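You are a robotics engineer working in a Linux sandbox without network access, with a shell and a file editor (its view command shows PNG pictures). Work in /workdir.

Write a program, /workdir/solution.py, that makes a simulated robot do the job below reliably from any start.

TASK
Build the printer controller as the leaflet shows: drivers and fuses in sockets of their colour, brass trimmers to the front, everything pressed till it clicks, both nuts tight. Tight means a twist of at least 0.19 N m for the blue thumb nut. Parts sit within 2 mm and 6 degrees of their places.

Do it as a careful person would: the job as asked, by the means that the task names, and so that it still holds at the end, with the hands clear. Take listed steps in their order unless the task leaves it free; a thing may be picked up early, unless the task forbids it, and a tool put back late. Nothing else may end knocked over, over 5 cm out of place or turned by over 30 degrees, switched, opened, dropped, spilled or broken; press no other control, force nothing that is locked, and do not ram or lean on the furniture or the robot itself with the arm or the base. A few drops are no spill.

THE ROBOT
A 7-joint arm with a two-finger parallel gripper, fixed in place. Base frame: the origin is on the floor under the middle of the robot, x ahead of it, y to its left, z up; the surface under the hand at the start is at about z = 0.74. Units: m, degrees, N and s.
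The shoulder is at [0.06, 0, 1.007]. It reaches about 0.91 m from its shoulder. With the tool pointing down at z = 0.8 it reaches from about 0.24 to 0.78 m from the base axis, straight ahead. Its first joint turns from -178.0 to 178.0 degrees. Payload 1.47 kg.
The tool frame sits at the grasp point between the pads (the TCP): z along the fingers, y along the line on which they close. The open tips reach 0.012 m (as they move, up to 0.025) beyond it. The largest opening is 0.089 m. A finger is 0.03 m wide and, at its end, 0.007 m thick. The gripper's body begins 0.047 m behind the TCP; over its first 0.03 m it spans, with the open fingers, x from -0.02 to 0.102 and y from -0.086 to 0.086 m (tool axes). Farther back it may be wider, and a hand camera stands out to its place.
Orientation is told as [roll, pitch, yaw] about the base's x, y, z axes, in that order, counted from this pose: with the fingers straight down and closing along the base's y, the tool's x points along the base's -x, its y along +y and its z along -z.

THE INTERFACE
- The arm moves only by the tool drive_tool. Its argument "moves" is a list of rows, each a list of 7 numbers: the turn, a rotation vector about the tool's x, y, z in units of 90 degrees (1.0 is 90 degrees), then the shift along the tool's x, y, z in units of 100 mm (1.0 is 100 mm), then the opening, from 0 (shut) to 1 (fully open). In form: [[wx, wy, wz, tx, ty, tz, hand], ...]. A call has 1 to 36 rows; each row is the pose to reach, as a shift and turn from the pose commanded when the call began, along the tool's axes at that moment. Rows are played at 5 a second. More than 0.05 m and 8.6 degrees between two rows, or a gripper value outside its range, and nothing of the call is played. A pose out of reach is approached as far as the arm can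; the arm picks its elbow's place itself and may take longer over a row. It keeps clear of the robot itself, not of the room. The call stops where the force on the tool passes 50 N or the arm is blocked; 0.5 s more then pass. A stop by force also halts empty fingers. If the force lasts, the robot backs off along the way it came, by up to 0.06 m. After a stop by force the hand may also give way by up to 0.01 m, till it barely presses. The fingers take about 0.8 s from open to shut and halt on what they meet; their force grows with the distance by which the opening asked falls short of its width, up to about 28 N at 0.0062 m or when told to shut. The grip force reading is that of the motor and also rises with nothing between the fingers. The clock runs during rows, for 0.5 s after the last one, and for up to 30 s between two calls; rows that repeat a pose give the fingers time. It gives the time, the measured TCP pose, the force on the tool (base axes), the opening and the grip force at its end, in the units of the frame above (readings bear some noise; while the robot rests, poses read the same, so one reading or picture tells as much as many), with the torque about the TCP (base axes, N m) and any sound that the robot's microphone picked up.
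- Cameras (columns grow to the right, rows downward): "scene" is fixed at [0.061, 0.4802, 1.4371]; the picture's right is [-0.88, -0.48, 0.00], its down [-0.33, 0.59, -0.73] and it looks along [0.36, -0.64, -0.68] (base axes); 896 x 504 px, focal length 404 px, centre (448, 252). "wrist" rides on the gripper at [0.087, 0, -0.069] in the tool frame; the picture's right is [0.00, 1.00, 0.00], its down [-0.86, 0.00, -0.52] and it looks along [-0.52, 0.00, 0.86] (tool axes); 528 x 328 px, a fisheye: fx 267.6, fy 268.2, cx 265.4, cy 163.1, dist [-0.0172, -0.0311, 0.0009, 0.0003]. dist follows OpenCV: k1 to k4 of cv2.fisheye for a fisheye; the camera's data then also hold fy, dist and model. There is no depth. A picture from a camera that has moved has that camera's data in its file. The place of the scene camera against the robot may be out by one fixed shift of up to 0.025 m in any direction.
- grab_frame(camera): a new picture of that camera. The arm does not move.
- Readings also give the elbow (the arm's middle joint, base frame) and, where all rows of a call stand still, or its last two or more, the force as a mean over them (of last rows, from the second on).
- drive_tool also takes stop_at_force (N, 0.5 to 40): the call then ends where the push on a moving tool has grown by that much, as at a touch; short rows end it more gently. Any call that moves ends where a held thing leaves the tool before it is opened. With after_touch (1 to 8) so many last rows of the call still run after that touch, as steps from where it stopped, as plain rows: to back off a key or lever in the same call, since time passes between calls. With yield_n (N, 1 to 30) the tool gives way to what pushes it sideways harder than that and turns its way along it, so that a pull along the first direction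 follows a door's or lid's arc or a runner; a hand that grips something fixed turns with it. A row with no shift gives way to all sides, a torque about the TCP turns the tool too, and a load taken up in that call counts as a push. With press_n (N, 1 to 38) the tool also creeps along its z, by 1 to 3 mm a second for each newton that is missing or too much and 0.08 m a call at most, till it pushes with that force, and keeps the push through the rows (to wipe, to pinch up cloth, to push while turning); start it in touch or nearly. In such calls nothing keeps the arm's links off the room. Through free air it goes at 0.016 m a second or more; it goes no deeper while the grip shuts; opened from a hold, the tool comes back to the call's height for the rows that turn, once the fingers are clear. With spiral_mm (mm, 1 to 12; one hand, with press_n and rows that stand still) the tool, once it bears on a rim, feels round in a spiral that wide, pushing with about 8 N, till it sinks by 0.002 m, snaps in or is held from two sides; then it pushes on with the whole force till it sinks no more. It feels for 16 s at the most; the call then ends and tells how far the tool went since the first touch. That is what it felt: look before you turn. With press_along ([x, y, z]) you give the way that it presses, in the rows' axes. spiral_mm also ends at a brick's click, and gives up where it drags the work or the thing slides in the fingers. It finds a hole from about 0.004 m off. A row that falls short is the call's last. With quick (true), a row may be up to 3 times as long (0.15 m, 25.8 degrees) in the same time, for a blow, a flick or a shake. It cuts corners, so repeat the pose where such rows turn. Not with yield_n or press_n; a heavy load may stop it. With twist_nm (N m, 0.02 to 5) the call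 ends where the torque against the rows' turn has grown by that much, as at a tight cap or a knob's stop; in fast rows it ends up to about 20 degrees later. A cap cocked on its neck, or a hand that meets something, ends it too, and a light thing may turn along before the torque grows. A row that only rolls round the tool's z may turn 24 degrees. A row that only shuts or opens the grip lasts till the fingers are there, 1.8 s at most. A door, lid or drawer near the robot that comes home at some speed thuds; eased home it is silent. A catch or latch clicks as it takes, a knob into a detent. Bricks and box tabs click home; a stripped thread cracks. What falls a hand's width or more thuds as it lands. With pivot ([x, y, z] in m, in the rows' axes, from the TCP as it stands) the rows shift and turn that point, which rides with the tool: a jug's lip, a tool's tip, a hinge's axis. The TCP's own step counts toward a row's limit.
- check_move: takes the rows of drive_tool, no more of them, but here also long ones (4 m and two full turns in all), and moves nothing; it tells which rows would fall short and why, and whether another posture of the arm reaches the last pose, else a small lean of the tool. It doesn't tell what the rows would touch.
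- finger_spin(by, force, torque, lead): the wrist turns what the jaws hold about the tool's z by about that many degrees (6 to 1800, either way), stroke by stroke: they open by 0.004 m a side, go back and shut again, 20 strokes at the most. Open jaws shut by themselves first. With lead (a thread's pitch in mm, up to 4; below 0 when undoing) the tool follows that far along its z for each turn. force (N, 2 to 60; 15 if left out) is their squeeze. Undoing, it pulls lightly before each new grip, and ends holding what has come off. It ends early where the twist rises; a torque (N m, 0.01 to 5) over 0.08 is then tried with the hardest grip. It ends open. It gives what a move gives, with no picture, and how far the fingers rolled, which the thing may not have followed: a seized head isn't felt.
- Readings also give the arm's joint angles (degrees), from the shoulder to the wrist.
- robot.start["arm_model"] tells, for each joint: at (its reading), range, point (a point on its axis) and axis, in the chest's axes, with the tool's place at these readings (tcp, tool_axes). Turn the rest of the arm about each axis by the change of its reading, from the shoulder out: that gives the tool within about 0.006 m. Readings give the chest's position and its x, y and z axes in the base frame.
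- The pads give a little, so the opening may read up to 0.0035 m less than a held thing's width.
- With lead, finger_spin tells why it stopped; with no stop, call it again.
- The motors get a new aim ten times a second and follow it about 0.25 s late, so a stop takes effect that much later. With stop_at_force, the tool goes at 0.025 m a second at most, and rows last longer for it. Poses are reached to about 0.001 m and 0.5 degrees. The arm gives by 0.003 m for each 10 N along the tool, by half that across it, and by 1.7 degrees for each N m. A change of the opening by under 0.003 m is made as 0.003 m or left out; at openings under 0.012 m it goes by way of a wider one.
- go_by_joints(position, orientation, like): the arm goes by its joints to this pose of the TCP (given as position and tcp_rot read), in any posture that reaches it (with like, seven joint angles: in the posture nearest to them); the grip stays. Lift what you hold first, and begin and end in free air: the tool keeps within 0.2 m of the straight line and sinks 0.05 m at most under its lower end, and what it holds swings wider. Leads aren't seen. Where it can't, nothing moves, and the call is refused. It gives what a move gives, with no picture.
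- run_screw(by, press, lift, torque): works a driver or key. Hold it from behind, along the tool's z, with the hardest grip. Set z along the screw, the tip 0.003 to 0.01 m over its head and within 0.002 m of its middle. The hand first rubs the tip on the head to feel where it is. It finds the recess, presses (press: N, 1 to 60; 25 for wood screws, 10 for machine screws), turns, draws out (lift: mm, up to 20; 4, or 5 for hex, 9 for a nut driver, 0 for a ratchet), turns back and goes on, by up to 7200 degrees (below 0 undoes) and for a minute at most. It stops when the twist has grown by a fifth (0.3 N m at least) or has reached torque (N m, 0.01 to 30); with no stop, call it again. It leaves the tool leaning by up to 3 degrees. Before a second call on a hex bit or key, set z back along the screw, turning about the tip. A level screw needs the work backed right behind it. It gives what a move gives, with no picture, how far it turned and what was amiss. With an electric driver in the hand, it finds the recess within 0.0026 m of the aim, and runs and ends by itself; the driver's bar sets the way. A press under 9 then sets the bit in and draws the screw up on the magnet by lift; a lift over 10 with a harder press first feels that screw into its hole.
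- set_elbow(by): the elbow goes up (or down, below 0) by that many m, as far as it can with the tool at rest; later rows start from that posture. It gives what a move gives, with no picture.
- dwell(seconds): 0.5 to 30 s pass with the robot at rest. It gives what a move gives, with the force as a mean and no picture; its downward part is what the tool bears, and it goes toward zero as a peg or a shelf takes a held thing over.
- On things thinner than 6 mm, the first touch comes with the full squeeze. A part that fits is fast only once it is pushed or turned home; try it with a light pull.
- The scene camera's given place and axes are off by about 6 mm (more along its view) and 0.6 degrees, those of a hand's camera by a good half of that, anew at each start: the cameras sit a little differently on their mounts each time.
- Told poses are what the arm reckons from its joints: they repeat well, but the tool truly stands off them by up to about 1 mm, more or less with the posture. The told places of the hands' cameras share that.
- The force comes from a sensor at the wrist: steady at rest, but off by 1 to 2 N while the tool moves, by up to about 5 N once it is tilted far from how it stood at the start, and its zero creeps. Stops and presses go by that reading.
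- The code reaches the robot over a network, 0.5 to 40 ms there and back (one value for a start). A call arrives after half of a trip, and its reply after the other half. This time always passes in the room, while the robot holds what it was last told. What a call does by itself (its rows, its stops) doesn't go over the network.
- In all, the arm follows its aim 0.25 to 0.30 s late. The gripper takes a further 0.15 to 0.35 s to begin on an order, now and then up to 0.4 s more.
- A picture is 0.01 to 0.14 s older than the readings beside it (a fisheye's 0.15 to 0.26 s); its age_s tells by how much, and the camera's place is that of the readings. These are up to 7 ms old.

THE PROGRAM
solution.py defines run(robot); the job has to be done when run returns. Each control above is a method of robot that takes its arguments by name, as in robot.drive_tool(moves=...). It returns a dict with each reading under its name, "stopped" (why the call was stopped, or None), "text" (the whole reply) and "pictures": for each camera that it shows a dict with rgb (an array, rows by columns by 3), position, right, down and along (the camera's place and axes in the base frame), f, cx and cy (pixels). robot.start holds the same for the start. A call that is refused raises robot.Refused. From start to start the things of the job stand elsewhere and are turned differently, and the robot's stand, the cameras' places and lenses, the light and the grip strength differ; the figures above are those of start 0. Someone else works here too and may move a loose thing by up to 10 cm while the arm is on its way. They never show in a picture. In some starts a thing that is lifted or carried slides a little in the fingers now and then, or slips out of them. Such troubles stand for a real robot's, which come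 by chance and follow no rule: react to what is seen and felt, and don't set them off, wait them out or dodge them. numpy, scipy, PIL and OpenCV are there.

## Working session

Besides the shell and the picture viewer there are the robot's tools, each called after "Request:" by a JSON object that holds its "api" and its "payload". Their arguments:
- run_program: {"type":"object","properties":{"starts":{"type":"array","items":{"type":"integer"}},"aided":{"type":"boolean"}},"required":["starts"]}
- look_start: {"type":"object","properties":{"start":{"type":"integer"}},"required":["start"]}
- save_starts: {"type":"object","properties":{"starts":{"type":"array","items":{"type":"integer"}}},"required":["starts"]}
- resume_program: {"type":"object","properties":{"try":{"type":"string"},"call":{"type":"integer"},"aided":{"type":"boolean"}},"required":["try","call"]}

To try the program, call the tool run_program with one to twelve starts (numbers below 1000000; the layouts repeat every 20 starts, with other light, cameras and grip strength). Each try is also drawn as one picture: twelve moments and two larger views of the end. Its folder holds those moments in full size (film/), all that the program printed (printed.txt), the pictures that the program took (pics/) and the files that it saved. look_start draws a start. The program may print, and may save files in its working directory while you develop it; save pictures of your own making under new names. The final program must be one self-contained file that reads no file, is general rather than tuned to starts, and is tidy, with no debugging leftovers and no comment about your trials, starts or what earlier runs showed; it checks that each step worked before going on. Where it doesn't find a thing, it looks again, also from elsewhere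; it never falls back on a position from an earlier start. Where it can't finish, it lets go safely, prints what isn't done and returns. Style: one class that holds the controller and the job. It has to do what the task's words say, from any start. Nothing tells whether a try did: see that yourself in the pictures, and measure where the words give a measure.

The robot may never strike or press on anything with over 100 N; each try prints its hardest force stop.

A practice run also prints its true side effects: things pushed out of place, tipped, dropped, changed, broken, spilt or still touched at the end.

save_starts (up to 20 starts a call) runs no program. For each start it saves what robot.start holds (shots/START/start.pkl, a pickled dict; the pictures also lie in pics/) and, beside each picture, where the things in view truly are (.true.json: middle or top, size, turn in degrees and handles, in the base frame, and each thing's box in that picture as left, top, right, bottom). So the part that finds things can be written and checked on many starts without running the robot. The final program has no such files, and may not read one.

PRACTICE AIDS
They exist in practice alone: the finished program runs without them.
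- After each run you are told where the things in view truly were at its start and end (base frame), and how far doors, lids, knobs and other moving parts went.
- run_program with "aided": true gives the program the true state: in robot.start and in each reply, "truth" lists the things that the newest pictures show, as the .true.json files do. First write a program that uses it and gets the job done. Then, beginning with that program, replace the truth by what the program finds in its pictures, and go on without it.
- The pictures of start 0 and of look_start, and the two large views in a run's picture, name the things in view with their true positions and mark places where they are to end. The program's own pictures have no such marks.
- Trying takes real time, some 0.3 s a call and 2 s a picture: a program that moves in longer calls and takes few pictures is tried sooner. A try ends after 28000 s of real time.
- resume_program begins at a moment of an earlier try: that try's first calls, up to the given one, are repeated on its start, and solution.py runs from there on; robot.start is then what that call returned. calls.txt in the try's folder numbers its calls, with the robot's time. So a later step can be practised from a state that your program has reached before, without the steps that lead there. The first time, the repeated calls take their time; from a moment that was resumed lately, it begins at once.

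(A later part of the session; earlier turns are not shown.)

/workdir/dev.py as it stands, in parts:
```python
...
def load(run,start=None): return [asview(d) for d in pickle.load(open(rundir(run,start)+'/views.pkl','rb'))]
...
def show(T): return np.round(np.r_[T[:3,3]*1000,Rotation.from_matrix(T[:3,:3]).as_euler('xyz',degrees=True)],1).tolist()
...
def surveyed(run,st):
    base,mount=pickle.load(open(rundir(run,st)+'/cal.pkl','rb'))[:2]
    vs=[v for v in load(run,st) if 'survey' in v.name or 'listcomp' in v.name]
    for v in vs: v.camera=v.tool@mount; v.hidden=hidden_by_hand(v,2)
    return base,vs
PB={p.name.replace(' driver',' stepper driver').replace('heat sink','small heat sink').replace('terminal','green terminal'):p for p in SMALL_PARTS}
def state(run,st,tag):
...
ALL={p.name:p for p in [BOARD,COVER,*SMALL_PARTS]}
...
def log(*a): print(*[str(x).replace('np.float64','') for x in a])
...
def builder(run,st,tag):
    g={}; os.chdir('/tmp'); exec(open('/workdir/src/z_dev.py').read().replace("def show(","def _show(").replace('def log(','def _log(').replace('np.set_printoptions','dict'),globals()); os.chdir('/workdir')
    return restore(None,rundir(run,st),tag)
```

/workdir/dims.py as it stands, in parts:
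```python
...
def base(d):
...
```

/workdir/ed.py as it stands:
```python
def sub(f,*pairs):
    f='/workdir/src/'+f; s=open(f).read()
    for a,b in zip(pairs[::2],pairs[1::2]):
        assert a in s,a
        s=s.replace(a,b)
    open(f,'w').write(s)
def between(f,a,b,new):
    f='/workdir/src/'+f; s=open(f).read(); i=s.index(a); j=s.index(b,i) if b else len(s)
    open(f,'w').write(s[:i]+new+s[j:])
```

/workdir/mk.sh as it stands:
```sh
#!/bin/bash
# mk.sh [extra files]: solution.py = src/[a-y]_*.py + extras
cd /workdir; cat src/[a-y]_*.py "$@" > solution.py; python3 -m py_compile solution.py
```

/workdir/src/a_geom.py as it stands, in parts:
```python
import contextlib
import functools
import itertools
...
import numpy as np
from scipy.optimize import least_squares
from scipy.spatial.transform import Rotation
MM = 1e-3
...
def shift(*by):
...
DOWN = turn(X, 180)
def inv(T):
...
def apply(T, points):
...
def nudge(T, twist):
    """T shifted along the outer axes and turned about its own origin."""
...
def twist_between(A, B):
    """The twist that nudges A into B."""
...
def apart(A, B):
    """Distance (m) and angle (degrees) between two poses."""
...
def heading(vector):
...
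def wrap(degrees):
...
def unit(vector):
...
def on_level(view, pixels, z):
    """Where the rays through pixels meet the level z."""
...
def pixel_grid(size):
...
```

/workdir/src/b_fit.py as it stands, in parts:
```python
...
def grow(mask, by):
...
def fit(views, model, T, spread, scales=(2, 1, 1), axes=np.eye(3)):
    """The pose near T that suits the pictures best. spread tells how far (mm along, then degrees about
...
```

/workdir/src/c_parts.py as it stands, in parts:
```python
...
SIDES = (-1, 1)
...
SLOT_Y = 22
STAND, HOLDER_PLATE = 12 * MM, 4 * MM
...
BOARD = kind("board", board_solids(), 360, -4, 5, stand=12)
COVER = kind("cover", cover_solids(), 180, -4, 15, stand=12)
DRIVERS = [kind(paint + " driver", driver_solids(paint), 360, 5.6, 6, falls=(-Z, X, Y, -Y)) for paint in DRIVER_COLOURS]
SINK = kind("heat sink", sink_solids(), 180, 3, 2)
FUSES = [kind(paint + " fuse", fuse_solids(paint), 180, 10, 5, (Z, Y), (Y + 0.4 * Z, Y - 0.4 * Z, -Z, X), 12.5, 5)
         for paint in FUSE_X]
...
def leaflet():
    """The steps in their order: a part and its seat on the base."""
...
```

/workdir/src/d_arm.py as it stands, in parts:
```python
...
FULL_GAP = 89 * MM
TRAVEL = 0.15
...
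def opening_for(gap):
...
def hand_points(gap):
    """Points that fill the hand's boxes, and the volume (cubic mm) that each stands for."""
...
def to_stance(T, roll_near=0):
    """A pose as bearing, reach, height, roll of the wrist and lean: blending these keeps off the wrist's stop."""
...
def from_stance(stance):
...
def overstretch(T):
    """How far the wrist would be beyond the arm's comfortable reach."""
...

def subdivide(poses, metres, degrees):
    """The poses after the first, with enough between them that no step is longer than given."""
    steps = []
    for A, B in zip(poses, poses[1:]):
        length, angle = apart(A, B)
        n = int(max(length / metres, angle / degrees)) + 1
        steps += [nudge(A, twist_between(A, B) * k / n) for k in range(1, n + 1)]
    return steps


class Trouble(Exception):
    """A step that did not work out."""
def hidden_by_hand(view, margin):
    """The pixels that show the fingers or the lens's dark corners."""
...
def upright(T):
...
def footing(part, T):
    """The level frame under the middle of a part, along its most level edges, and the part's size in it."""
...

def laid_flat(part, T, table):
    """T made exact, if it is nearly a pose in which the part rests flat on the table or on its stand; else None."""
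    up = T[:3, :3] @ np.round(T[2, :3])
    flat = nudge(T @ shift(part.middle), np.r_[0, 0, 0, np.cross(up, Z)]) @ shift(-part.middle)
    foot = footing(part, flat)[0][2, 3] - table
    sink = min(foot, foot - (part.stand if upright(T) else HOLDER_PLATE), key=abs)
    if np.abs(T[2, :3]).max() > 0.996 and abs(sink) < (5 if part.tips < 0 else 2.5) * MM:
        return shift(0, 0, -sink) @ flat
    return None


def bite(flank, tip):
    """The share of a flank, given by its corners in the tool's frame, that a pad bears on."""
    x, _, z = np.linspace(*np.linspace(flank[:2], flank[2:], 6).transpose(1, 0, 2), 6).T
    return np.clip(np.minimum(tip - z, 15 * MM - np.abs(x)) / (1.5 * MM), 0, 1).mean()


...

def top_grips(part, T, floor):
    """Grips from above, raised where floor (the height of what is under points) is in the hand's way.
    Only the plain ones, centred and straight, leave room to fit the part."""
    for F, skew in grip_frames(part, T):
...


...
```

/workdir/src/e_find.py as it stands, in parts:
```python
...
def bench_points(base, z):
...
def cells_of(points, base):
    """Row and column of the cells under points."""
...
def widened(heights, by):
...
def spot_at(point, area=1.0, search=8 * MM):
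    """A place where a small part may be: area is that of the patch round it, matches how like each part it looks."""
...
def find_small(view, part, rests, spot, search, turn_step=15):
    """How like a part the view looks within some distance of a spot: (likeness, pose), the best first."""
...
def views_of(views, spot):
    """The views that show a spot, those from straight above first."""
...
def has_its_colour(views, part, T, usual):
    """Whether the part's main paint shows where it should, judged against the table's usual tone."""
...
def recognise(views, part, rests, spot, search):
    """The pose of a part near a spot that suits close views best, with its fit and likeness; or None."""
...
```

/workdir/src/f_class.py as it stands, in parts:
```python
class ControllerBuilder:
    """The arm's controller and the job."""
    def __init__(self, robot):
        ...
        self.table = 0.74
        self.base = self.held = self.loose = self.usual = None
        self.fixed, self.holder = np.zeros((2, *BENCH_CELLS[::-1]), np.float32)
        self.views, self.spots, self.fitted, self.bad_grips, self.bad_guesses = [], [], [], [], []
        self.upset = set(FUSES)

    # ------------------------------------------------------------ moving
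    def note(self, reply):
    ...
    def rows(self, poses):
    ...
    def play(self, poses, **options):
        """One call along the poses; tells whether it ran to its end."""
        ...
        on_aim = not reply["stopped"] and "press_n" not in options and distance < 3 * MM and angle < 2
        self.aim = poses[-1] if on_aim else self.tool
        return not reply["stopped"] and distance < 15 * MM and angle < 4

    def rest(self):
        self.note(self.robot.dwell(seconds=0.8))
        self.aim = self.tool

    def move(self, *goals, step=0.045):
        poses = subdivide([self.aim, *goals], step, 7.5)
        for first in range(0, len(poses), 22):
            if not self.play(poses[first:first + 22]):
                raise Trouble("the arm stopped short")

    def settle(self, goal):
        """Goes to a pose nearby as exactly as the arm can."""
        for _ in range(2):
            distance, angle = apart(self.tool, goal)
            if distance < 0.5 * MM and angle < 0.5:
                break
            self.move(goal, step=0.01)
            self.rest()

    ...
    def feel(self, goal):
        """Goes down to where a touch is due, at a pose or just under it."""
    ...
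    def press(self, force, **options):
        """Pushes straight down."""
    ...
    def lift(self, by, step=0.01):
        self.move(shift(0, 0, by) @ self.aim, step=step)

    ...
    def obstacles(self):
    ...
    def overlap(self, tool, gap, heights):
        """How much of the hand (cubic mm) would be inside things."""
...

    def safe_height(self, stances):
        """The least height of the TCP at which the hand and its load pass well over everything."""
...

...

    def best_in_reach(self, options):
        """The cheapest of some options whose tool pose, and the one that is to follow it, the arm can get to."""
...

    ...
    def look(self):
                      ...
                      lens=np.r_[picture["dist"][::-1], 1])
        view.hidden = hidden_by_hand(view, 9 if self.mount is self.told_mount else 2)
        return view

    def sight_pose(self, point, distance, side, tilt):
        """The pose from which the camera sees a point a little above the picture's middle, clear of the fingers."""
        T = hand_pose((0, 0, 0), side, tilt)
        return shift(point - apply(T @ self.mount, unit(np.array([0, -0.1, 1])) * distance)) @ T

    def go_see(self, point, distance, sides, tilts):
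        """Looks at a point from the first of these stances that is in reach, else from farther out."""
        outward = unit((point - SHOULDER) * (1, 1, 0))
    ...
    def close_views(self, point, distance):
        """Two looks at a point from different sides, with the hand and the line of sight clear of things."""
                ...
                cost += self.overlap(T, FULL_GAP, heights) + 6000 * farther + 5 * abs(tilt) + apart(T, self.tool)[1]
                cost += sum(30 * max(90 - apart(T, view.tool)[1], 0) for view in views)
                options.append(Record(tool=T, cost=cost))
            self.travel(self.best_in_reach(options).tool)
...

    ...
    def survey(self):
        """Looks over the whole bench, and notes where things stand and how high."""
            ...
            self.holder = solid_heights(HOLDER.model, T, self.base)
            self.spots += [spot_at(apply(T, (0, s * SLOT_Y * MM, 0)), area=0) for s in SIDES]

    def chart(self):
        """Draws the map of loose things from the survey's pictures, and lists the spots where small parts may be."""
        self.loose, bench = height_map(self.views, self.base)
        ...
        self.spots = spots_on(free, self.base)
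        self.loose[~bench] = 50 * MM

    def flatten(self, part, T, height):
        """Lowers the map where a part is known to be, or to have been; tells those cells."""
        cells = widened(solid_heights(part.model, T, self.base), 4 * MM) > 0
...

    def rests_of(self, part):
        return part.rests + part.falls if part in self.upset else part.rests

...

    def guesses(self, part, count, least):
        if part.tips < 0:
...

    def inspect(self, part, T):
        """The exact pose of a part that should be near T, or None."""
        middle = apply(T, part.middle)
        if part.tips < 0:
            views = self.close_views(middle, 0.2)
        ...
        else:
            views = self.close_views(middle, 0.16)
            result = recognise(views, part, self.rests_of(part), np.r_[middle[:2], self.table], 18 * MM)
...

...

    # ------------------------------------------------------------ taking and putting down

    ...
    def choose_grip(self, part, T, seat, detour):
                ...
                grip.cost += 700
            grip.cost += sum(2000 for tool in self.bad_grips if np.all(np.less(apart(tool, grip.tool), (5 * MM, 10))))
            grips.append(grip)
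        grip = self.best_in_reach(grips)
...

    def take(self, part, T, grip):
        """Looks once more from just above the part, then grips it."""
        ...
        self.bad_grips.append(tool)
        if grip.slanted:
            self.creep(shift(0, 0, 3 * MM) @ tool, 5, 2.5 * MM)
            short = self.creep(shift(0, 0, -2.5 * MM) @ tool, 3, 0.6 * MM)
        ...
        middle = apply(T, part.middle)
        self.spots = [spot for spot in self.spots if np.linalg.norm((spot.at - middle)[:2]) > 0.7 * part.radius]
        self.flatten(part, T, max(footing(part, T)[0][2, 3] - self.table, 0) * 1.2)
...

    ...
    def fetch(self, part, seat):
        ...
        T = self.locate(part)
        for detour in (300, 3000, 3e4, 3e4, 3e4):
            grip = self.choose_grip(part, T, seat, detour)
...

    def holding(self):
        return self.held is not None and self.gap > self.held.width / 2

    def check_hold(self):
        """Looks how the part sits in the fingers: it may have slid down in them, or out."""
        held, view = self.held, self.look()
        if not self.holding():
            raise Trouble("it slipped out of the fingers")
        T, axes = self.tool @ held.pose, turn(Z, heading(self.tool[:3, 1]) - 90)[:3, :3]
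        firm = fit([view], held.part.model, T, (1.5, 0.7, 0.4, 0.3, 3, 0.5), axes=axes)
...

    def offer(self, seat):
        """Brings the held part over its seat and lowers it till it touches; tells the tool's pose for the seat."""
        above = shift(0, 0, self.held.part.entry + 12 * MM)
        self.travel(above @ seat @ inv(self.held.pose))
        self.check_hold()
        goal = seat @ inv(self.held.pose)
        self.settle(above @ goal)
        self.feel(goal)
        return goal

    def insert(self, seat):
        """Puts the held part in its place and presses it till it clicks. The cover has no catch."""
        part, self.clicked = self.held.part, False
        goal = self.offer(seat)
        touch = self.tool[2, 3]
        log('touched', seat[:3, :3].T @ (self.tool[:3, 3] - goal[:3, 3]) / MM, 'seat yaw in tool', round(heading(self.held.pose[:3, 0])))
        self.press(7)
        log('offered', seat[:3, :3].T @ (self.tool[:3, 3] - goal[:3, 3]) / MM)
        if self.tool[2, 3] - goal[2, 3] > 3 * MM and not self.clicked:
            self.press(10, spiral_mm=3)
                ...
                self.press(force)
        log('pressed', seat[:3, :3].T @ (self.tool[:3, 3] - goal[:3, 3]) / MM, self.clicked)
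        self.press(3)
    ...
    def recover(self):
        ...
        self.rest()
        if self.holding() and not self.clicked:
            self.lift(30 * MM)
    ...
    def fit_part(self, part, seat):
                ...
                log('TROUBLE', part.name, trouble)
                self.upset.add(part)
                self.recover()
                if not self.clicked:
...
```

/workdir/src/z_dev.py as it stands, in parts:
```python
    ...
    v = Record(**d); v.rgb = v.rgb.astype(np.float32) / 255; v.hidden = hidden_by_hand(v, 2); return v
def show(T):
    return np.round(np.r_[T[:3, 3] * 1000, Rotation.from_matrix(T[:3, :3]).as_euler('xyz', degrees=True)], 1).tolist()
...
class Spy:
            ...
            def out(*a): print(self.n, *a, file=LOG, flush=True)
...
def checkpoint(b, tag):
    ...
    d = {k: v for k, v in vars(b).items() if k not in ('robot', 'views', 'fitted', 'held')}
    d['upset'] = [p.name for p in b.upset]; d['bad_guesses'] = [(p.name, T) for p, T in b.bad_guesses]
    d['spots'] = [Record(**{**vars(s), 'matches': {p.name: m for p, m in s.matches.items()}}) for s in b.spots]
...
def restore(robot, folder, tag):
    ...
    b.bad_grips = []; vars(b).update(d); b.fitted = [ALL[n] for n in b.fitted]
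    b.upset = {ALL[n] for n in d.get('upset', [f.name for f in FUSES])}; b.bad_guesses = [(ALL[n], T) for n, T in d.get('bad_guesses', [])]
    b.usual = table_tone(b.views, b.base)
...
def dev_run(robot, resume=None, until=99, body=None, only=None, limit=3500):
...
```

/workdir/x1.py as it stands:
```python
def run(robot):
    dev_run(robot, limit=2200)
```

View /workdir/v/a.png

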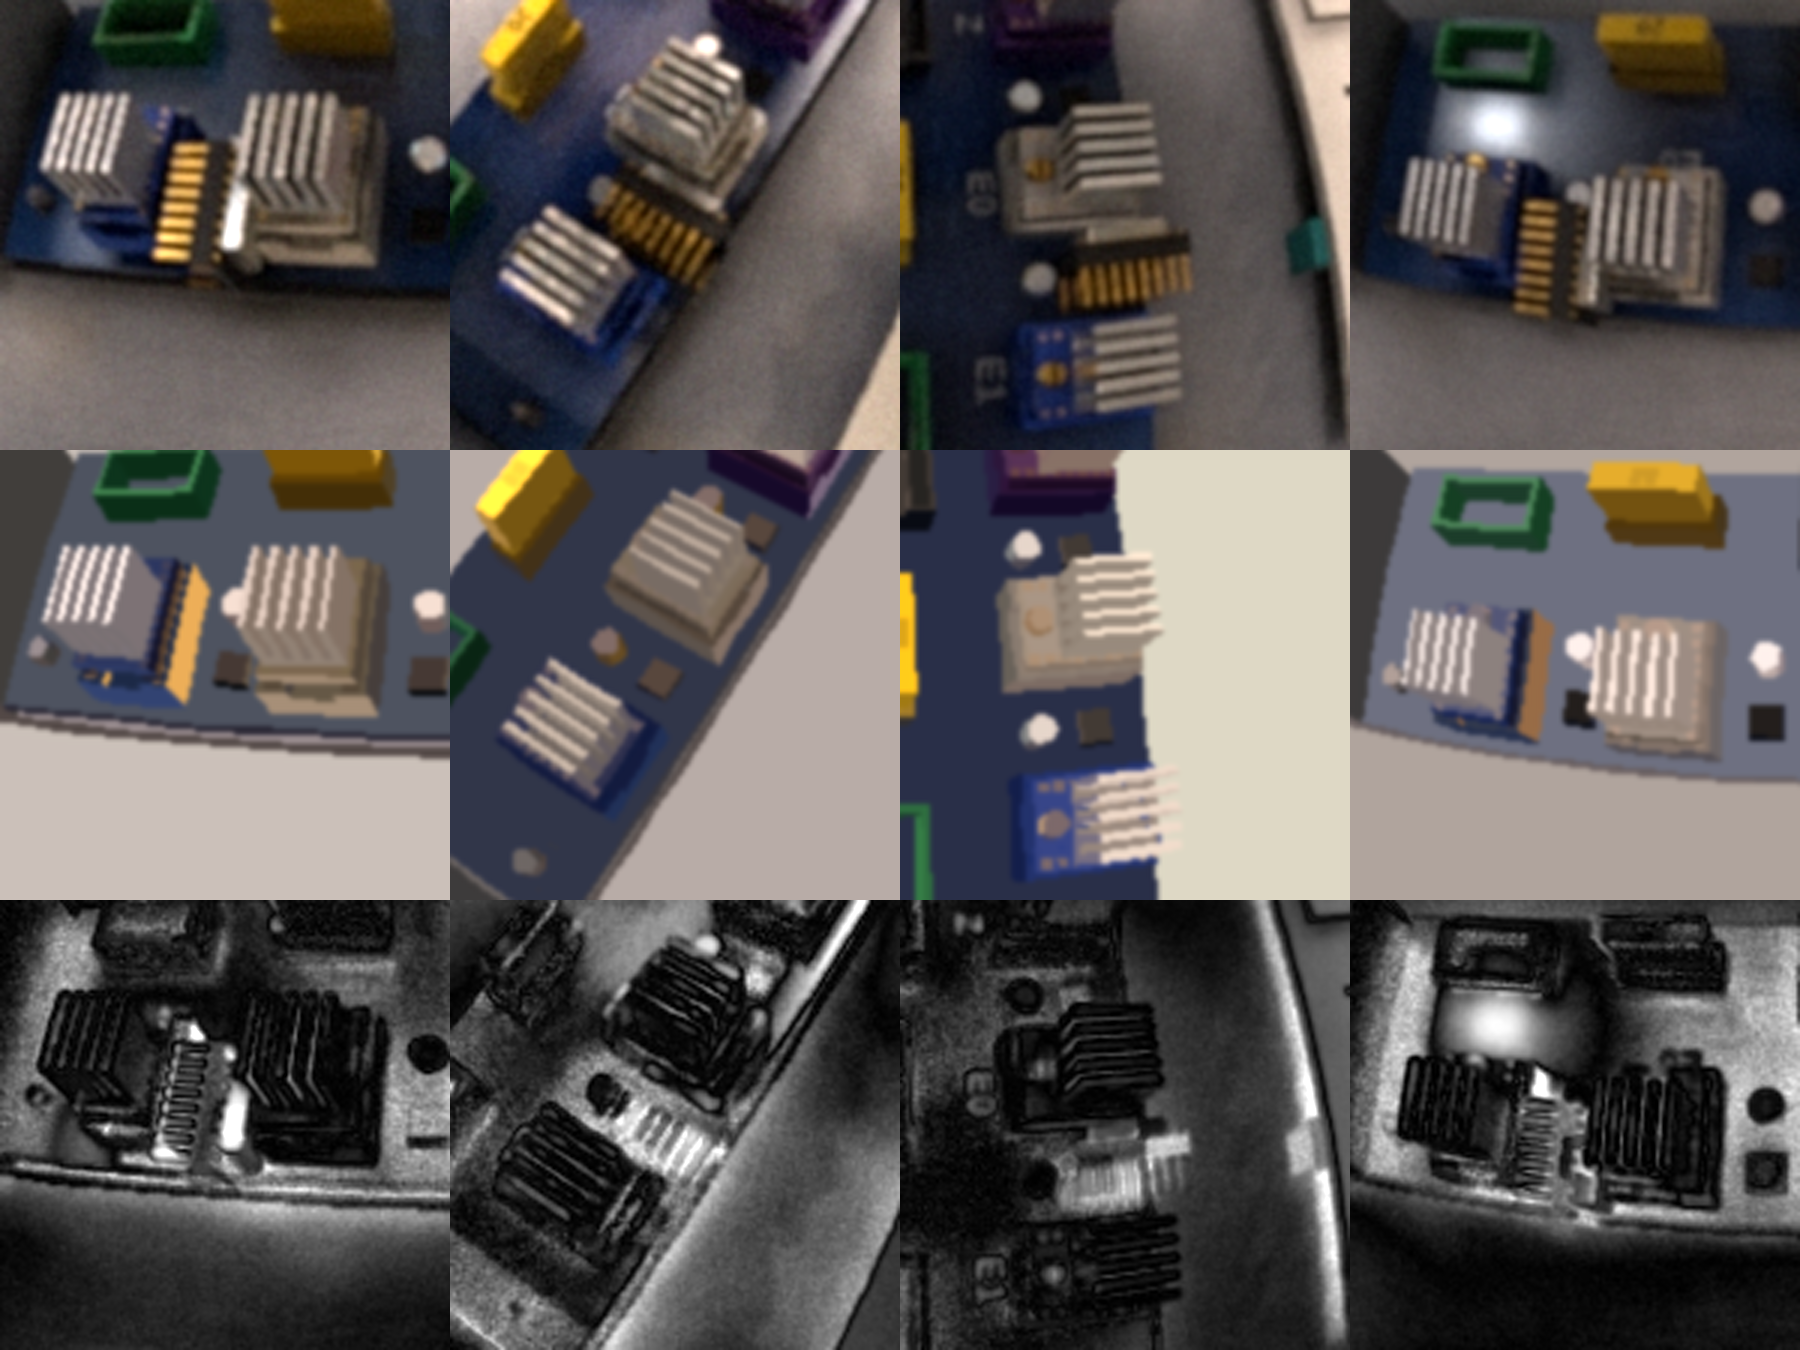

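```bash
cd /workdir && cat > t2.py <<'E'
from ed import *
sub('a_geom.py','import contextlib\n','')
sub('c_parts.py','falls=(-Z, X, Y, -Y))','falls=(-Z, X, -X, Y, -Y))')
between('d_arm.py','def laid_flat(','def bite(','''def laid_flat(part, T, supports):
    """T made exact, if it is nearly a pose in which the part rests flat at one of these heights; else None."""
    up = T[:3, :3] @ np.round(T[2, :3])
    flat = nudge(T @ shift(part.middle), np.r_[0, 0, 0, np.cross(up, Z)]) @ shift(-part.middle)
    sink = min(footing(part, flat)[0][2, 3] - np.array(supports), key=abs)
    return shift(0, 0, -sink) @ flat if np.abs(T[2, :3]).max() > 0.994 and abs(sink) < 6 * MM else None


''')
sub('d_arm.py','''def subdivide(''','''def way_round(start, end, base):
    """Points by way of which a load is carried past the assembly rather than over it."""
    corners = [[apply(base, (x, y, 0)) for y in (-0.065, 0.065)] for x in (-0.16, 0.16)]
    ways = [[]] + [way for pair in corners for way in (pair, pair[::-1], pair[:1], pair[1:])]

    def cost(way):
        points = apply(inv(base), [start, *way, end])[:, :2]
        over = np.all(np.abs(np.linspace(points[:-1], points[1:], 40)) < (0.13, 0.045), axis=2).mean(0)
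        return np.linalg.norm(np.diff(points, axis=0), axis=1) @ (1 + 12 * over)

    return min(ways, key=cost)


def blend_stances(start, end, via):
    """Stances from one to another that pass over the points via."""
    points = np.array([from_stance(start)[:3, 3], *via, from_stance(end)[:3, 3]])
    run = np.r_[0, np.cumsum(np.linalg.norm(np.diff(points[:, :2], axis=0), axis=1) + 1e-6)]
    count = 2 + int(min(max(run[-1] / 0.04, np.max(np.abs(end - start) / (6, 0.04, 0.04, 20, 20, 20))), 28))
    shares = np.union1d(np.linspace(0, 1, count), run / run[-1])
    stances = start + np.outer(shares, end - start)
    for column, values in enumerate(np.array([to_stance(shift(point) @ DOWN)[:2] for point in points]).T):
        stances[:, column] = np.interp(shares, run / run[-1], values)
    return stances


def subdivide(''')
sub('f_class.py','''        self.base = self.held = self.loose = self.usual = None
''','''        self.base = self.held = self.loose = self.usual = self.untouched = self.mishap = self.doubted = None
''','''        self.upset = set(FUSES)
''','',"                self.upset.add(part)\n","")
between('f_class.py','''        self.aim = poses[-1] if on_aim''','    def settle(','''        self.aim = poses[-1] if on_aim else self.tool
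        if self.held and (self.gap < self.held.width / 2 or "left the tool" in reply["text"]):
            self.mishap, self.held = apply(self.tool @ self.held.pose, self.held.part.middle), None
            raise Trouble("it slipped out of the fingers")
        return not reply["stopped"] and distance < 15 * MM and angle < 4

    def rest(self):
        self.note(self.robot.dwell(seconds=0.8))
        self.aim = self.tool

    def follow(self, goals, step=0.045):
        """Goes by way of some poses; tells whether it got there."""
        poses = subdivide([self.aim, *goals], step, 7.5)
        return all(self.play(poses[first:first + 22]) for first in range(0, len(poses), 22))

    def move(self, goal, step=0.01):
        if not self.follow([goal], step):
            raise Trouble("the arm stopped short")

''')
sub('f_class.py','self.move(goal, step=0.01)','self.move(goal)','self.move(shift(0, 0, by) @ self.aim, step=step)','self.move(shift(0, 0, by) @ self.aim, step)')
between('f_class.py','    def safe_height(','    def best_in_reach','''    def safe_heights(self, stances):
        """For each stance of a way, the least height of the TCP at which hand and load pass well over everything."""
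        if self.loose is None:
            return self.table + TRAVEL
        points = hand_points(round(max(self.gap, self.opening * FULL_GAP), 2))[0][::3]
        if self.held:
            points = np.r_[points, apply(self.held.pose, self.held.part.model.points)]
        heights, needed = np.maximum(widened(self.obstacles(), 22 * MM), 18 * MM), []
        for T in map(from_stance, stances):
            there = apply(T, points)
            needed.append(np.max(heights[cells_of(there, self.base)] - there[:, 2] + T[2, 3]))
        return self.table + np.minimum(maximum_filter1d(needed, 5) + 15 * MM, TRAVEL + 0.04)

    def route(self, goal):
        """A way to a pose that the arm can follow: up, round the robot, and down. None if there is none."""
        start = to_stance(self.aim, -self.joints[6])
        ends = [to_stance(goal)]
        if abs(ends[0][3]) > 150:
            ends.append(to_stance(goal, -ends[0][3]))
        via = way_round(self.aim[:3, 3], goal[:3, 3], self.base) if self.held and self.held.part.tips > 0 else []
        for end in ends:
            stances = blend_stances(start, end, via)
            stances[:, 2] = np.maximum(stances[:, 2], self.safe_heights(stances))
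            for stance in [*stances] * 2:
                stance[1] -= overstretch(from_stance(stance))
            poses = [*map(from_stance, stances), goal]
            if "every row is in reach" in self.robot.check_move(moves=self.rows(poses))["text"]:
                return poses
        return None

    def mend_posture(self, always=False):
        """Elbow and wrist wander off as the hand moves about; this brings them back over the line from shoulder to hand."""
        if always or abs(self.joints[2]) > 65 or abs(self.joints[4]) > 90:
            angle, _, _, roll, *lean = to_stance(self.aim)
            self.follow(self.route(from_stance((angle, 0.42, self.table + 0.22, roll, *lean))) or [shift(0.1 * Z) @ self.aim])
            roll = np.clip(roll, -120, 120)
            goal = from_stance((angle, 0.42, self.table + 0.22, roll, 0, 0))
            log('mend', np.round(self.joints))
            self.note(self.robot.go_by_joints(position=goal[:3, 3].tolist(), like=[angle, -15, 0, 130, 0, 60, -roll],
                                              orientation=[0, 0, wrap(angle + roll + 180)]))
            log('mended', np.round(self.joints), apart(self.tool, goal))
            self.rest()

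    def travel(self, goal):
        for _ in range(2):
            poses = self.route(goal)
            if poses and self.follow(poses):
                return
            log('travel failed', poses is None)
            self.mend_posture(always=True)
        raise Trouble("a pose is out of reach")

''')
sub('a_geom.py','from scipy.optimize','from scipy.ndimage import maximum_filter1d\nfrom scipy.optimize')
sub('f_class.py','''                cost += sum(30 * max(90 - apart(T, view.tool)[1], 0) for view in views)
''','''                cost += sum(9000 * max(unit(sight[-1] - point) @ unit(view.camera[:3, 3] - point) - 0.7, 0) for view in views)
''')
sub('f_class.py','''        view.hidden = hidden_by_hand(view, 9 if self.mount is self.told_mount else 2)
        return view
''','''        view.hidden = hidden_by_hand(view, 9 if self.mount is self.told_mount else 2)
        return view

    def unblocked(self, view, top):
        """The view without the pixels in which the assembly hides whatever is lower than top."""
        pixels, hidden = pixel_grid(view.size), view.hidden.copy()
        for z in np.arange(top - self.table, 58 * MM, 6 * MM):
            hidden |= self.fixed[cells_of(on_level(view, pixels, self.table + z), self.base)] > z
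        return Record(**{**vars(view), "hidden": hidden})
''')
sub('f_class.py','''            self.spots += [spot_at(apply(T, (0, s * SLOT_Y * MM, 0)), area=0) for s in SIDES]
''','''            self.spots += [spot_at(apply(T, (0, s * SLOT_Y * MM, 0)), area=0) for s in SIDES]
        if self.untouched is None:
            self.untouched = self.loose > 0
''','''        self.loose[~bench] = 50 * MM
''','''        self.loose[~bench] = 50 * MM
        self.loose[~grow(bench, 30)] = 130 * MM
        self.bench = bench
''')
between('f_class.py','    def rests_of(','    def guesses(','''    def is_new(self, point):
        """Whether what lies at a point has come there, or has been touched, since the first survey."""
        return not self.untouched[cells_of(point, self.base)]

    def rests_at(self, part, point):
        return part.rests + part.falls if part in FUSES or self.is_new(point) else part.rests

    def promise(self, part, spot):
        """How like the part a spot of the survey looked, and where; each vain visit counts against it."""
        if part not in spot.matches:
            matches = []
            for view in views_of(self.views, spot.at)[:2]:
                score, T = find_small(view, part, self.rests_at(part, spot.at), spot.at, spot.search, 30)[0]
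                matches.append((score - 0.2 * (score > 0.4 and not has_its_colour([view], part, T, self.usual)), T))
            matches = matches or [(0, shift(spot.at))]
            alone = spot.area < (3.4 * part.radius) ** 2 and self.loose[cells_of(spot.at, self.base)] < 50 * MM
            spot.matches[part] = np.mean([score for score, _ in matches]) + 0.15 * alone, matches[0][1]
        score, T = spot.matches[part]
        visits = sum(tried is part and apart(T, S)[0] < 15 * MM for tried, S in self.bad_guesses)
        return score - 0.2 * visits + 0.15 * self.is_new(apply(T, part.middle)), T

''')
between('f_class.py','''            views = self.close_views(middle, 0.16)''','''    # ------------------------------------------------------------ taking''','''            views = [self.unblocked(view, self.table + 2 * part.radius) for view in self.close_views(middle, 0.16)]
            result = recognise(views, part, self.rests_at(part, middle), np.r_[middle[:2], self.table], 18 * MM)
            log('inspect', part.name, result and (show(result.pose), round(result.score, 2), round(result.likeness, 2), bool(has_its_colour(views, part, result.pose, self.usual))))
            found = result and result.score + result.likeness > 1.1 and has_its_colour(views, part, result.pose, self.usual)
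        if not found:
            return None
        raised = part.tips < 0 or part in FUSES and self.holder[cells_of(middle, self.base)] > 0
        supports = [0, part.stand if upright(result.pose) else HOLDER_PLATE][:1 + raised]
        T = laid_flat(part, result.pose, np.add(supports, self.table))
        return result.pose if T is None else fit(views, part.model, T, (2, 2, 0.05, 0.05, 0.05, 2)).pose

    def locate(self, part):
        """Inspects the likeliest places. If the part is at none of them, or has been lost, surveys the bench anew,
        and in the end searches those pictures all over."""
        for stage, (count, least) in enumerate(((3 * (self.mishap is None), 0.68), (4, 0.6), (8, 0.45))):
            if stage == 1:
                self.survey()
                self.mishap = None
            if stage == 2:
                points = bench_points(self.base, 0)[::15, ::15][self.bench[::15, ::15]]
                self.spots += [spot_at(point, search=20 * MM) for point in points]
            for guess in self.guesses(part, count, least):
                if (T := self.inspect(part, guess)) is not None:
                    return T
                self.bad_guesses.append((part, guess))
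        raise Trouble("it was not found")

''')
sub('f_class.py','''            grip.cost += sum(2000 for tool in self.bad_grips if np.all(np.less(apart(tool, grip.tool), (5 * MM, 10))))
''','''            grip.cost += 10 * self.overlap(grip.tool, grip.gap + 4 * MM, known)
            grip.cost += sum(2000 for bad in self.bad_grips if same_grip(bad, grip))
''')
sub('d_arm.py','def top_grips(','''def same_grip(a, b):
    """Whether the fingertips come down on the same places."""
    tips = [apply(grip.tool, (0, 0, 25 * MM)) for grip in (a, b)]
    return np.linalg.norm(np.subtract(*tips)) < 5 * MM and abs(a.tool[:3, 1] @ b.tool[:3, 1]) > 0.98 and abs(a.gap - b.gap) < MM


def top_grips(''')
between('f_class.py','    def take(','        if grip.slanted:\n            self.creep','''    def look_again(self, part, T):
        """The part's pose as seen from just above it. What two inspections agree on stands if this look fails."""
        view, toward = self.unblocked(self.look(), T[2, 3] + 2 * part.radius), unit(self.tool[:3, 0] * (1, 1, 0))
        results = [fit([view], part.model, shift(toward * step * MM) @ T, (2, 2, 0.05, 0.05, 0.05, 4)) for step in (0, -1.5, 1.5)]
        result = max(filter(None, results), key=lambda result: result.gain, default=None)
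        log('hover', result and (show(result.pose), round(result.score, 2), 'off', twist_between(T, result.pose)[:2] / MM))
        if result and result.score > 0.35 and apart(result.pose, T)[0] < 4 * MM:
            return result.pose
        doubted, self.doubted = self.doubted, T
        if doubted is None or apart(doubted, T)[0] > 2.5 * MM:
            raise Trouble("it is no longer where it was")
        return T

    def take(self, part, T, grip):
        """Looks once more from just above the part, then grips it."""
        above = shift(0, 0, part.size[2] + 12 * MM)
        self.mend_posture()
        self.opening = opening_for(grip.gap)
        self.travel(above @ grip.tool)
        seen = self.look_again(part, T)
        tool, T, middle = seen @ inv(T) @ grip.tool, seen, apply(seen, part.middle)
        self.settle(above @ tool)
        self.bad_grips.append(grip)
        if part.tips > 0:
            self.untouched &= np.linalg.norm((bench_points(self.base, 0) - middle)[..., :2], axis=2) > part.radius + 6 * MM
''')
sub('f_class.py','''        middle = apply(T, part.middle)
        self.spots = [spot''','''        self.spots = [spot''')
between('f_class.py','    def holding(self):','        T, axes = self.tool @ held.pose','''    def check_hold(self):
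        """Looks how the part sits in the fingers: it may have slid down in them."""
        held, view = self.held, self.look()
''')
between('f_class.py','    def offer(','    def insert(','''    def offer(self, seat):
        """Brings the held part over its seat, a small one from the nearer side and low, and lowers it till it
        touches; tells the tool's pose for the seat."""
        part = self.held.part
        above = shift(0, 0, part.entry + 12 * MM)
        row, here = (apply(inv(self.base), T[:3, 3])[1] for T in (seat, self.tool))
        aside = shift(self.base[:3, 1] * (np.copysign(0.06, row if abs(row) > MM else here) - row) * (part.tips > 0))
        self.travel(aside @ above @ seat @ inv(self.held.pose))
        self.check_hold()
        goal = seat @ inv(self.held.pose)
        self.move(above @ goal, 0.015)
        self.rest()
        self.settle(above @ goal)
        self.feel(goal)
        return goal

''')
between('f_class.py','''        if self.tool[2, 3] - goal[2, 3] > 3 * MM and not self.clicked:''','''        log('pressed',''','''        if self.tool[2, 3] - goal[2, 3] > 3 * MM and not self.clicked and part is not SINK:
            self.press(10, spiral_mm=3)
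            log('spiralled', seat[:3, :3].T @ (self.tool[:3, 3] - goal[:3, 3]) / MM)
        inside = self.tool[2, 3] < max(goal[2, 3] + 3.3 * MM, touch - 3 * MM)
        for force in (16, 26)[:1 + int(inside)]:
            if not self.clicked and part is not COVER and self.tool[2, 3] > goal[2, 3] - 1.5 * MM:
                self.press(force)
        if not inside and not self.clicked:
            raise Trouble("it did not go into its place")
''')
sub('f_class.py','if self.holding() and not self.clicked:','if self.held and not self.clicked:')
sub('z_dev.py',"d['upset'] = [p.name for p in b.upset]; ","","    b.upset = {ALL[n] for n in d.get('upset', [f.name for f in FUSES])}; ","    ",
"    return b\n","    for k, v in dict(mishap=None, doubted=None, untouched=b.loose > 0, bench=b.loose != 0.05).items(): vars(b).setdefault(k, v)\n    b.bad_grips = []\n    return b\n")
E
python3 t2.py; ./mk.sh src/z_dev.py x1.py; python3 - <<'E'
from dev import *
import re
# z error of inspect and hover offsets, touch offsets
for s in (21,22,25,28,29,32):
    L=[l for l in open(f'runs/027_start{s}/log.txt') if l.startswith('#')]
    part=None
    for i,l in enumerate(L):
        if l.startswith('# grip'): part=' '.join(l.split('[')[0].split()[2:]); w=re.search(r'w ([\d.]+)',l).group(1)+('s' if 'slanted' in l else '')
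        if l.startswith('# truth in hand'):
            t=np.array(re.search(r'\[(.*?)\]',l).group(1).split(),float)
            if abs(t[2])>1.4 or abs(t[0])>1.1 or abs(t[1])>1.1: print(s,part,w,l.strip()[16:],'|',L[i+1].strip()[10:48],'|',L[i+2].strip()[10:48],'|',L[i+3].strip()[2:28])
E
```

```text
21 green driver 20.3 [-0.4  1.2  0.1] tilt 1 yaw 0 | 0.48 1.52 [-0.   0.3  0.1] [ 0.  -0.4  | 0.22 0.71 [-0.   0.6 -2.1] [ 0.  -0.9  | touched [-0.   0.7  1.6] s
21 purple driver 20.3 [0.  1.6 0.8] tilt 1 yaw 0 | 0.31 1.15 [0.4 0.3 0.2] [ 0.  -2.4 -0. | 0.33 1.16 [-0.2  0.3 -0.5] [ 0.  -4.8  | touched [0.  0.6 1.2] seat
21 heat sink 13.0 [ 1.2 -0.7 -0.2] tilt 0 yaw 180 | 0.59 6.43 [-0.1  0.   0. ] [ 0.   0.1  | 0.19 1.56 [ 0.1  0.  -6.4] [ 0. -1. -0 | touched [0.4 0.2 1.5] seat
21 yellow fuse 5.0 [-0.4 -1.2  0.9] tilt 0 yaw 180 | 0.59 0.13 [0.2 0.3 0. ] [-0.   1.2 -0. | 0.14 0.08 [ -0.1   0.6 -10.6] [-0.  -1 | touched [-0.2  0.4  4.6] s
21 terminal block 11.0 [-0.9  1.2 -0.2] tilt 0 yaw -180 | 0.35 0.32 [0.5 0.3 0.1] [-0.  -1.8  0. | 0.19 0.17 [ 0.   0.3 -4. ] [-0.  -3.5  | touched [-0.1 -0.2  8.1] s
21 terminal block 11.0 [148.5  -2.3 -19.3] tilt 0 yaw 0 | 0.15 0.42 [ 0.7 -0.   0. ] [-0.  -1.7  | 0.2 0.18 [ 0.   0.1 -4.3] [-0.1 -1.6   | touched [0.  0.7 1.8] seat
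21 cover 58.2 [ 1.4 -0.8 -0.3] tilt 1 yaw 0 | 0.7 174.33 [0.2 0.2 0.1] [ 0.  -0.3 -0 | 0.38 92.95 [ 0.7 -0.5 -3.3] [-0.2  0.8 | touched [0.5 0.3 0.4] seat
22 heat sink 13.0 [-0.1 -0.4 -2.1] tilt 0 yaw -180 | 0.7 2.29 [-1.2  0.2 -0. ] [-0.1  0.    | 0.69 2.18 [-0.1  0.2 -1.4] [-0.1  1.1  | touched [0.3 0.7 4.2] seat
22 radio module 20.3 [-38.6  50.2 -19.7] tilt 90 yaw 1 | radio module it slipped out of the fin | adio module 0.49 [423.8, -53.7] | ranked radio module 0.49 [
25 yellow fuse 5.0 [-0.3  0.6 -1.8] tilt 0 yaw -180 | 0.52 0.32 [-2.1  0.3 -0.1] [ 0.   1.5  | 0.16 0.32 [-0.   0.3 -9.3] [-0.   0.3  | touched [0.2 0.1 6.6] seat
25 thumb nut 24.3 [-1.5  0.1  0.1] tilt 1 yaw -126 | 0.54 3.07 [ 0.4  0.2 -0.7] [ 0.1  2.2  | 0.54 3.07 [ 0.6  0.1 -1. ] [ 0.1  2.6  | nut offered [-0.3 -0.1  7.
28 terminal block 11.0 [-149.3   -1.3  -19.5] tilt 0 yaw -180 | 0.35 0.53 [-0.7  0.3 -0.1] [-0.   1.8  | 0.35 0.51 [ 0.1  0.3 -0.9] [-0.   1.8  | touched [-0.1 -0.2  1.3] s
28 cover 58.2 [ 1.2 -0.1  0.3] tilt 0 yaw 0 | 0.57 327.38 [ 0.2  0.2 -0.5] [0.  0.1  | 0.5 285.29 [ 0.1  0.2 -1.5] [0.1 1.2 0 | touched [-0.   0.5 14. ] s
29 yellow fuse 18.8s [-1.3  0.5 -0.3] tilt 0 yaw 0 | 0.48 3.39 [-0.5  0.1  0. ] [ 0.  -2.4  | 0.33 2.47 [ 0.   0.2 -1.7] [-0.  -1.5  | touched [ 0.5 -0.   5.2] s
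29 terminal block 21.0 [   0.3 -149.3  -19.2] tilt 0 yaw 180 | 0.35 1.46 [ 0.9  0.1 -0.2] [ 0.  -2.1  | 0.07 0.21 [-0.1 -0.1 -7.2] [-0.  -1.4  | touched [ 0.4 -0.1  7. ] s
29 cover 58.2 [-1.7 -0.2  0.3] tilt 0 yaw 0 | 0.48 149.84 [0.  0.1 0. ] [-0.  -0.2   | 0.64 199.12 [-2.   0.1 -0.4] [-0.2  0. | touched [-0.6  0.1 -0.1] s
32 board 58.0 [-1.7  0.2  0.6] tilt 0 yaw 0 | 0.62 58.15 [0.1 0.4 0.2] [ 0.1 -0.1 -0 | 0.62 58.1 [0.1 0.4 0.2] [ 0.1 -0.2 -0. | touched [-0.3  0.1  1.2] s
32 green driver 15.2 [-0.2  1.6  0.4] tilt 0 yaw 0 | 0.32 0.6 [0.6 0.1 0.1] [-0.  -2.1  0.1 | 0.31 0.59 [0.1 0.1 0.6] [-0.  -1.8  0. | touched [-0.4 -0.1  1.2] s
32 heat sink 13.0 [-2.2  1.2  0.2] tilt 1 yaw 0 | 0.71 5.79 [-1.3  0.3 -0.1] [ 0.   0.1  | 0.7 5.73 [-0.1  0.3 -1.7] [ 0.   0.6 - | touched [-0.3 -1.2  2.4] s
32 heat sink 13.0 [0.  1.2 0.2] tilt 0 yaw -1 | 0.38 2.98 [-0.8  0.1 -0.1] [ 0.1  0.1  | 0.38 2.92 [ 0.1  0.1 -1.5] [ 0.   0.8  | touched [0.1 0.5 0.9] seat
32 red fuse 5.0 [ 1.7 -0.6  0.7] tilt 1 yaw 180 | 0.59 0.07 [ 0.5 -0.1 -0. ] [0.  0.6 0. | 0.16 0.07 [ -0.1   0.  -10.4] [ 0.  -0 | touched [0.3 0.1 4.5] seat
32 yellow fuse 5.0 [ 1.2 -0.   0.4] tilt 0 yaw 180 | 0.45 0.25 [-0.3  0.   0. ] [ 0.   1.7  | 0.25 0.34 [ 0.   0.1 -8.2] [ 0.   1.5  | touched [-0.   0.3  4.7] s
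32 terminal block 11.0 [-156.3  227.2  -38.6] tilt 90 yaw -52 | 0.31 0.24 [ 0.   0.3 -0.1] [-0.  -0.1  | 0.35 0.26 [ 0.2  0.3 -1.1] [-0.   1.5  | touched [ 0.4 -0.4  7.8] s
32 cover 58.2 [ 2.8 -0.4 -0.2] tilt 1 yaw -1 | 0.74 256.9 [0.1 0.2 0.2] [-0.4 -0.1 -0 | 0.36 123.51 [ 0.2 -0.4 -2.7] [-0.2 -0. | touched [0.4 0.1 1.7] seat
```

```bash
cd /workdir && cat > t.py <<'E'
from dev import *
for s in (21,22,25,28,29,32):
    vs=load('027',s); base=state('027',s,0).base; out={}
    for v in vs:
        if v.step<11: continue
        for t in v.truth or []:
            c=apply(inv(base),t['centre'])/MM
            if 'sink' in t['name'] and c[2]>25: out[round(c[0]/34.1)]=np.round(c[:2]-(round(c[0]/34.1)*34.1,16.5),1).tolist()+[round((t['yaw']-heading(base[:3,0])+45)%90-45)]
            if t['name']=='controller board': b=np.round(c[:2],1)
    print(s,'board',b,[out[k] for k in sorted(out)])
E
python3 t.py; ./nt 027 32 6 | grep -A9 "checkpoint [6789]" | grep "^pressed\|^touched"
```

```text
21 board [-0.   1.3] [[0.3, 1.8, 0], [0.2, 1.8, 0], [-0.0, 1.8, 0], [-0.2, 1.8, 0], [-0.3, 1.8, 0]]
22 board [ 0.1 -0.1] [[0.3, -0.5, 0], [0.2, 0.4, 0], [0.1, 0.4, 0], [-0.0, 0.4, 0], [-0.1, 0.4, 0]]
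25 board [-0.   0.9] [[0.0, 0.9, 0], [-0.1, 1.2, 0], [-0.2, 1.4, -1], [-0.3, 1.7, -1], [-0.4, 1.9, -1]]
28 board [ 0.1 -0.4] [[0.5, 0.1, 0], [0.3, 0.1, 0], [0.2, 0.1, 0], [-0.0, 0.1, 0], [-0.2, 0.0, 0]]
29 board [-0.1 -0.5] [[0.2, -0.1, 0], [0.1, -0.1, 0], [-0.1, -0.1, 0], [0.5, 0.7, 0], [-0.4, -0.0, 0]]
32 board [ 0.6 -0.4] [[1.0, 0.4, 0], [0.9, 0.3, 0], [0.7, 0.1, -1], [1.2, -0.8, 0], [1.1, -0.9, 0]]
touched [-0.3 -1.2 2.4] seat yaw in tool 90
touched [0.4 0.2 1. ] seat yaw in tool 90
touched [0.1 0.5 0.9] seat yaw in tool 90
```

```bash
cd /workdir && cat > x3.py <<'E'
RNG = np.random.default_rng(int(time.time()))
DROP = Record(armed=False, steps=(), where='table')
_play = ControllerBuilder.play
def _dropping_play(self, poses, **options):
    caller = [f.name for f in traceback.extract_stack()[-5:]]
    if DROP.armed and self.held and 'offer' in caller and not options:
        xy = np.abs([apply(inv(self.base), T[:3, 3])[:2] for T in poses])
        over = (xy[:, 0] < 0.125) & (xy[:, 1] < (0.05 if DROP.where == 'table' else 0.035))
        ok = np.flatnonzero(~over if DROP.where == 'table' else over)
        if len(ok):
            DROP.armed = False
            k = int(RNG.choice(ok)); k = max(k - 1, 0)
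            poses = (list(poses) + [poses[-1]] * 3)[:k + 3]
            rows = self.rows(poses)
            for r in rows[k:]: r[6] = opening_for(min(self.held.width + 7 * MM, 0.088))
            self.note(self.robot.drive_tool(moves=rows)); self.aim = self.tool
            at = apply(poses[min(k + 1, len(poses) - 1)] @ self.held.pose, self.held.part.middle)
            log('INJECTED drop', self.held.part.name, 'at', apply(inv(self.base), at) / MM)
            return _play(self, [self.aim] * 4)
    return _play(self, poses, **options)
ControllerBuilder.play = _dropping_play
def drop_run(robot, steps, where='table', only=None, resume=None, limit=3500):
    DROP.where = where
    def body(b):
        for i, (part, seat) in enumerate(leaflet()):
            if only and i not in only: continue
            checkpoint(b, i)
            DROP.armed = i in steps
            try: b.fit_part(part, b.base @ seat)
            except Trouble as t:
                log('FAILED', part.name); print('FAILED', part.name)
                if part in (BOARD, COVER): return
        checkpoint(b, 20)
    dev_run(robot, body=body, limit=limit, resume=resume)
E
cat > x1.py <<'E'
def run(robot):
    drop_run(robot, steps=(1, 3, 6, 8, 12, 13, 14, 17, 18), only=[0, 1, 3, 6, 8, 12, 13, 14, 16, 17, 18], limit=2600)
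E
python3 - <<'E'
from ed import *
sub('z_dev.py',"def show(T):","""def truly(b, part):
    return [(np.round(np.array(t['centre']) * 1000).tolist(), t['yaw'], t['tilt']) for t in getattr(b.robot, 'truth', None) or [] if part.name.split()[0] in t['name'] and part.name.split()[-1] in t['name']]
_inspect = ControllerBuilder.inspect
def _logged_inspect(self, part, T):
    r = _inspect(self, part, T)
    c = apply(T if r is None else r, part.middle) / MM; near = sorted(truly(self, part), key=lambda t: np.linalg.norm(t[0] - c))[:1]
    if near and (r is None or not upright(r) or np.linalg.norm(near[0][0] - c) > 2.5): log('  truth', 'NOT FOUND' * (r is None), near[0][0] - c, *near[0][1:])
    return r
ControllerBuilder.inspect = _logged_inspect
def show(T):""")
sub('f_class.py','for detour in (300, 3000, 3e4, 3e4, 3e4):','for detour in (300, 3000, *[3e4] * 6):')
E
./mk.sh src/z_dev.py x3.py x1.py
```

```text
(no output)
```

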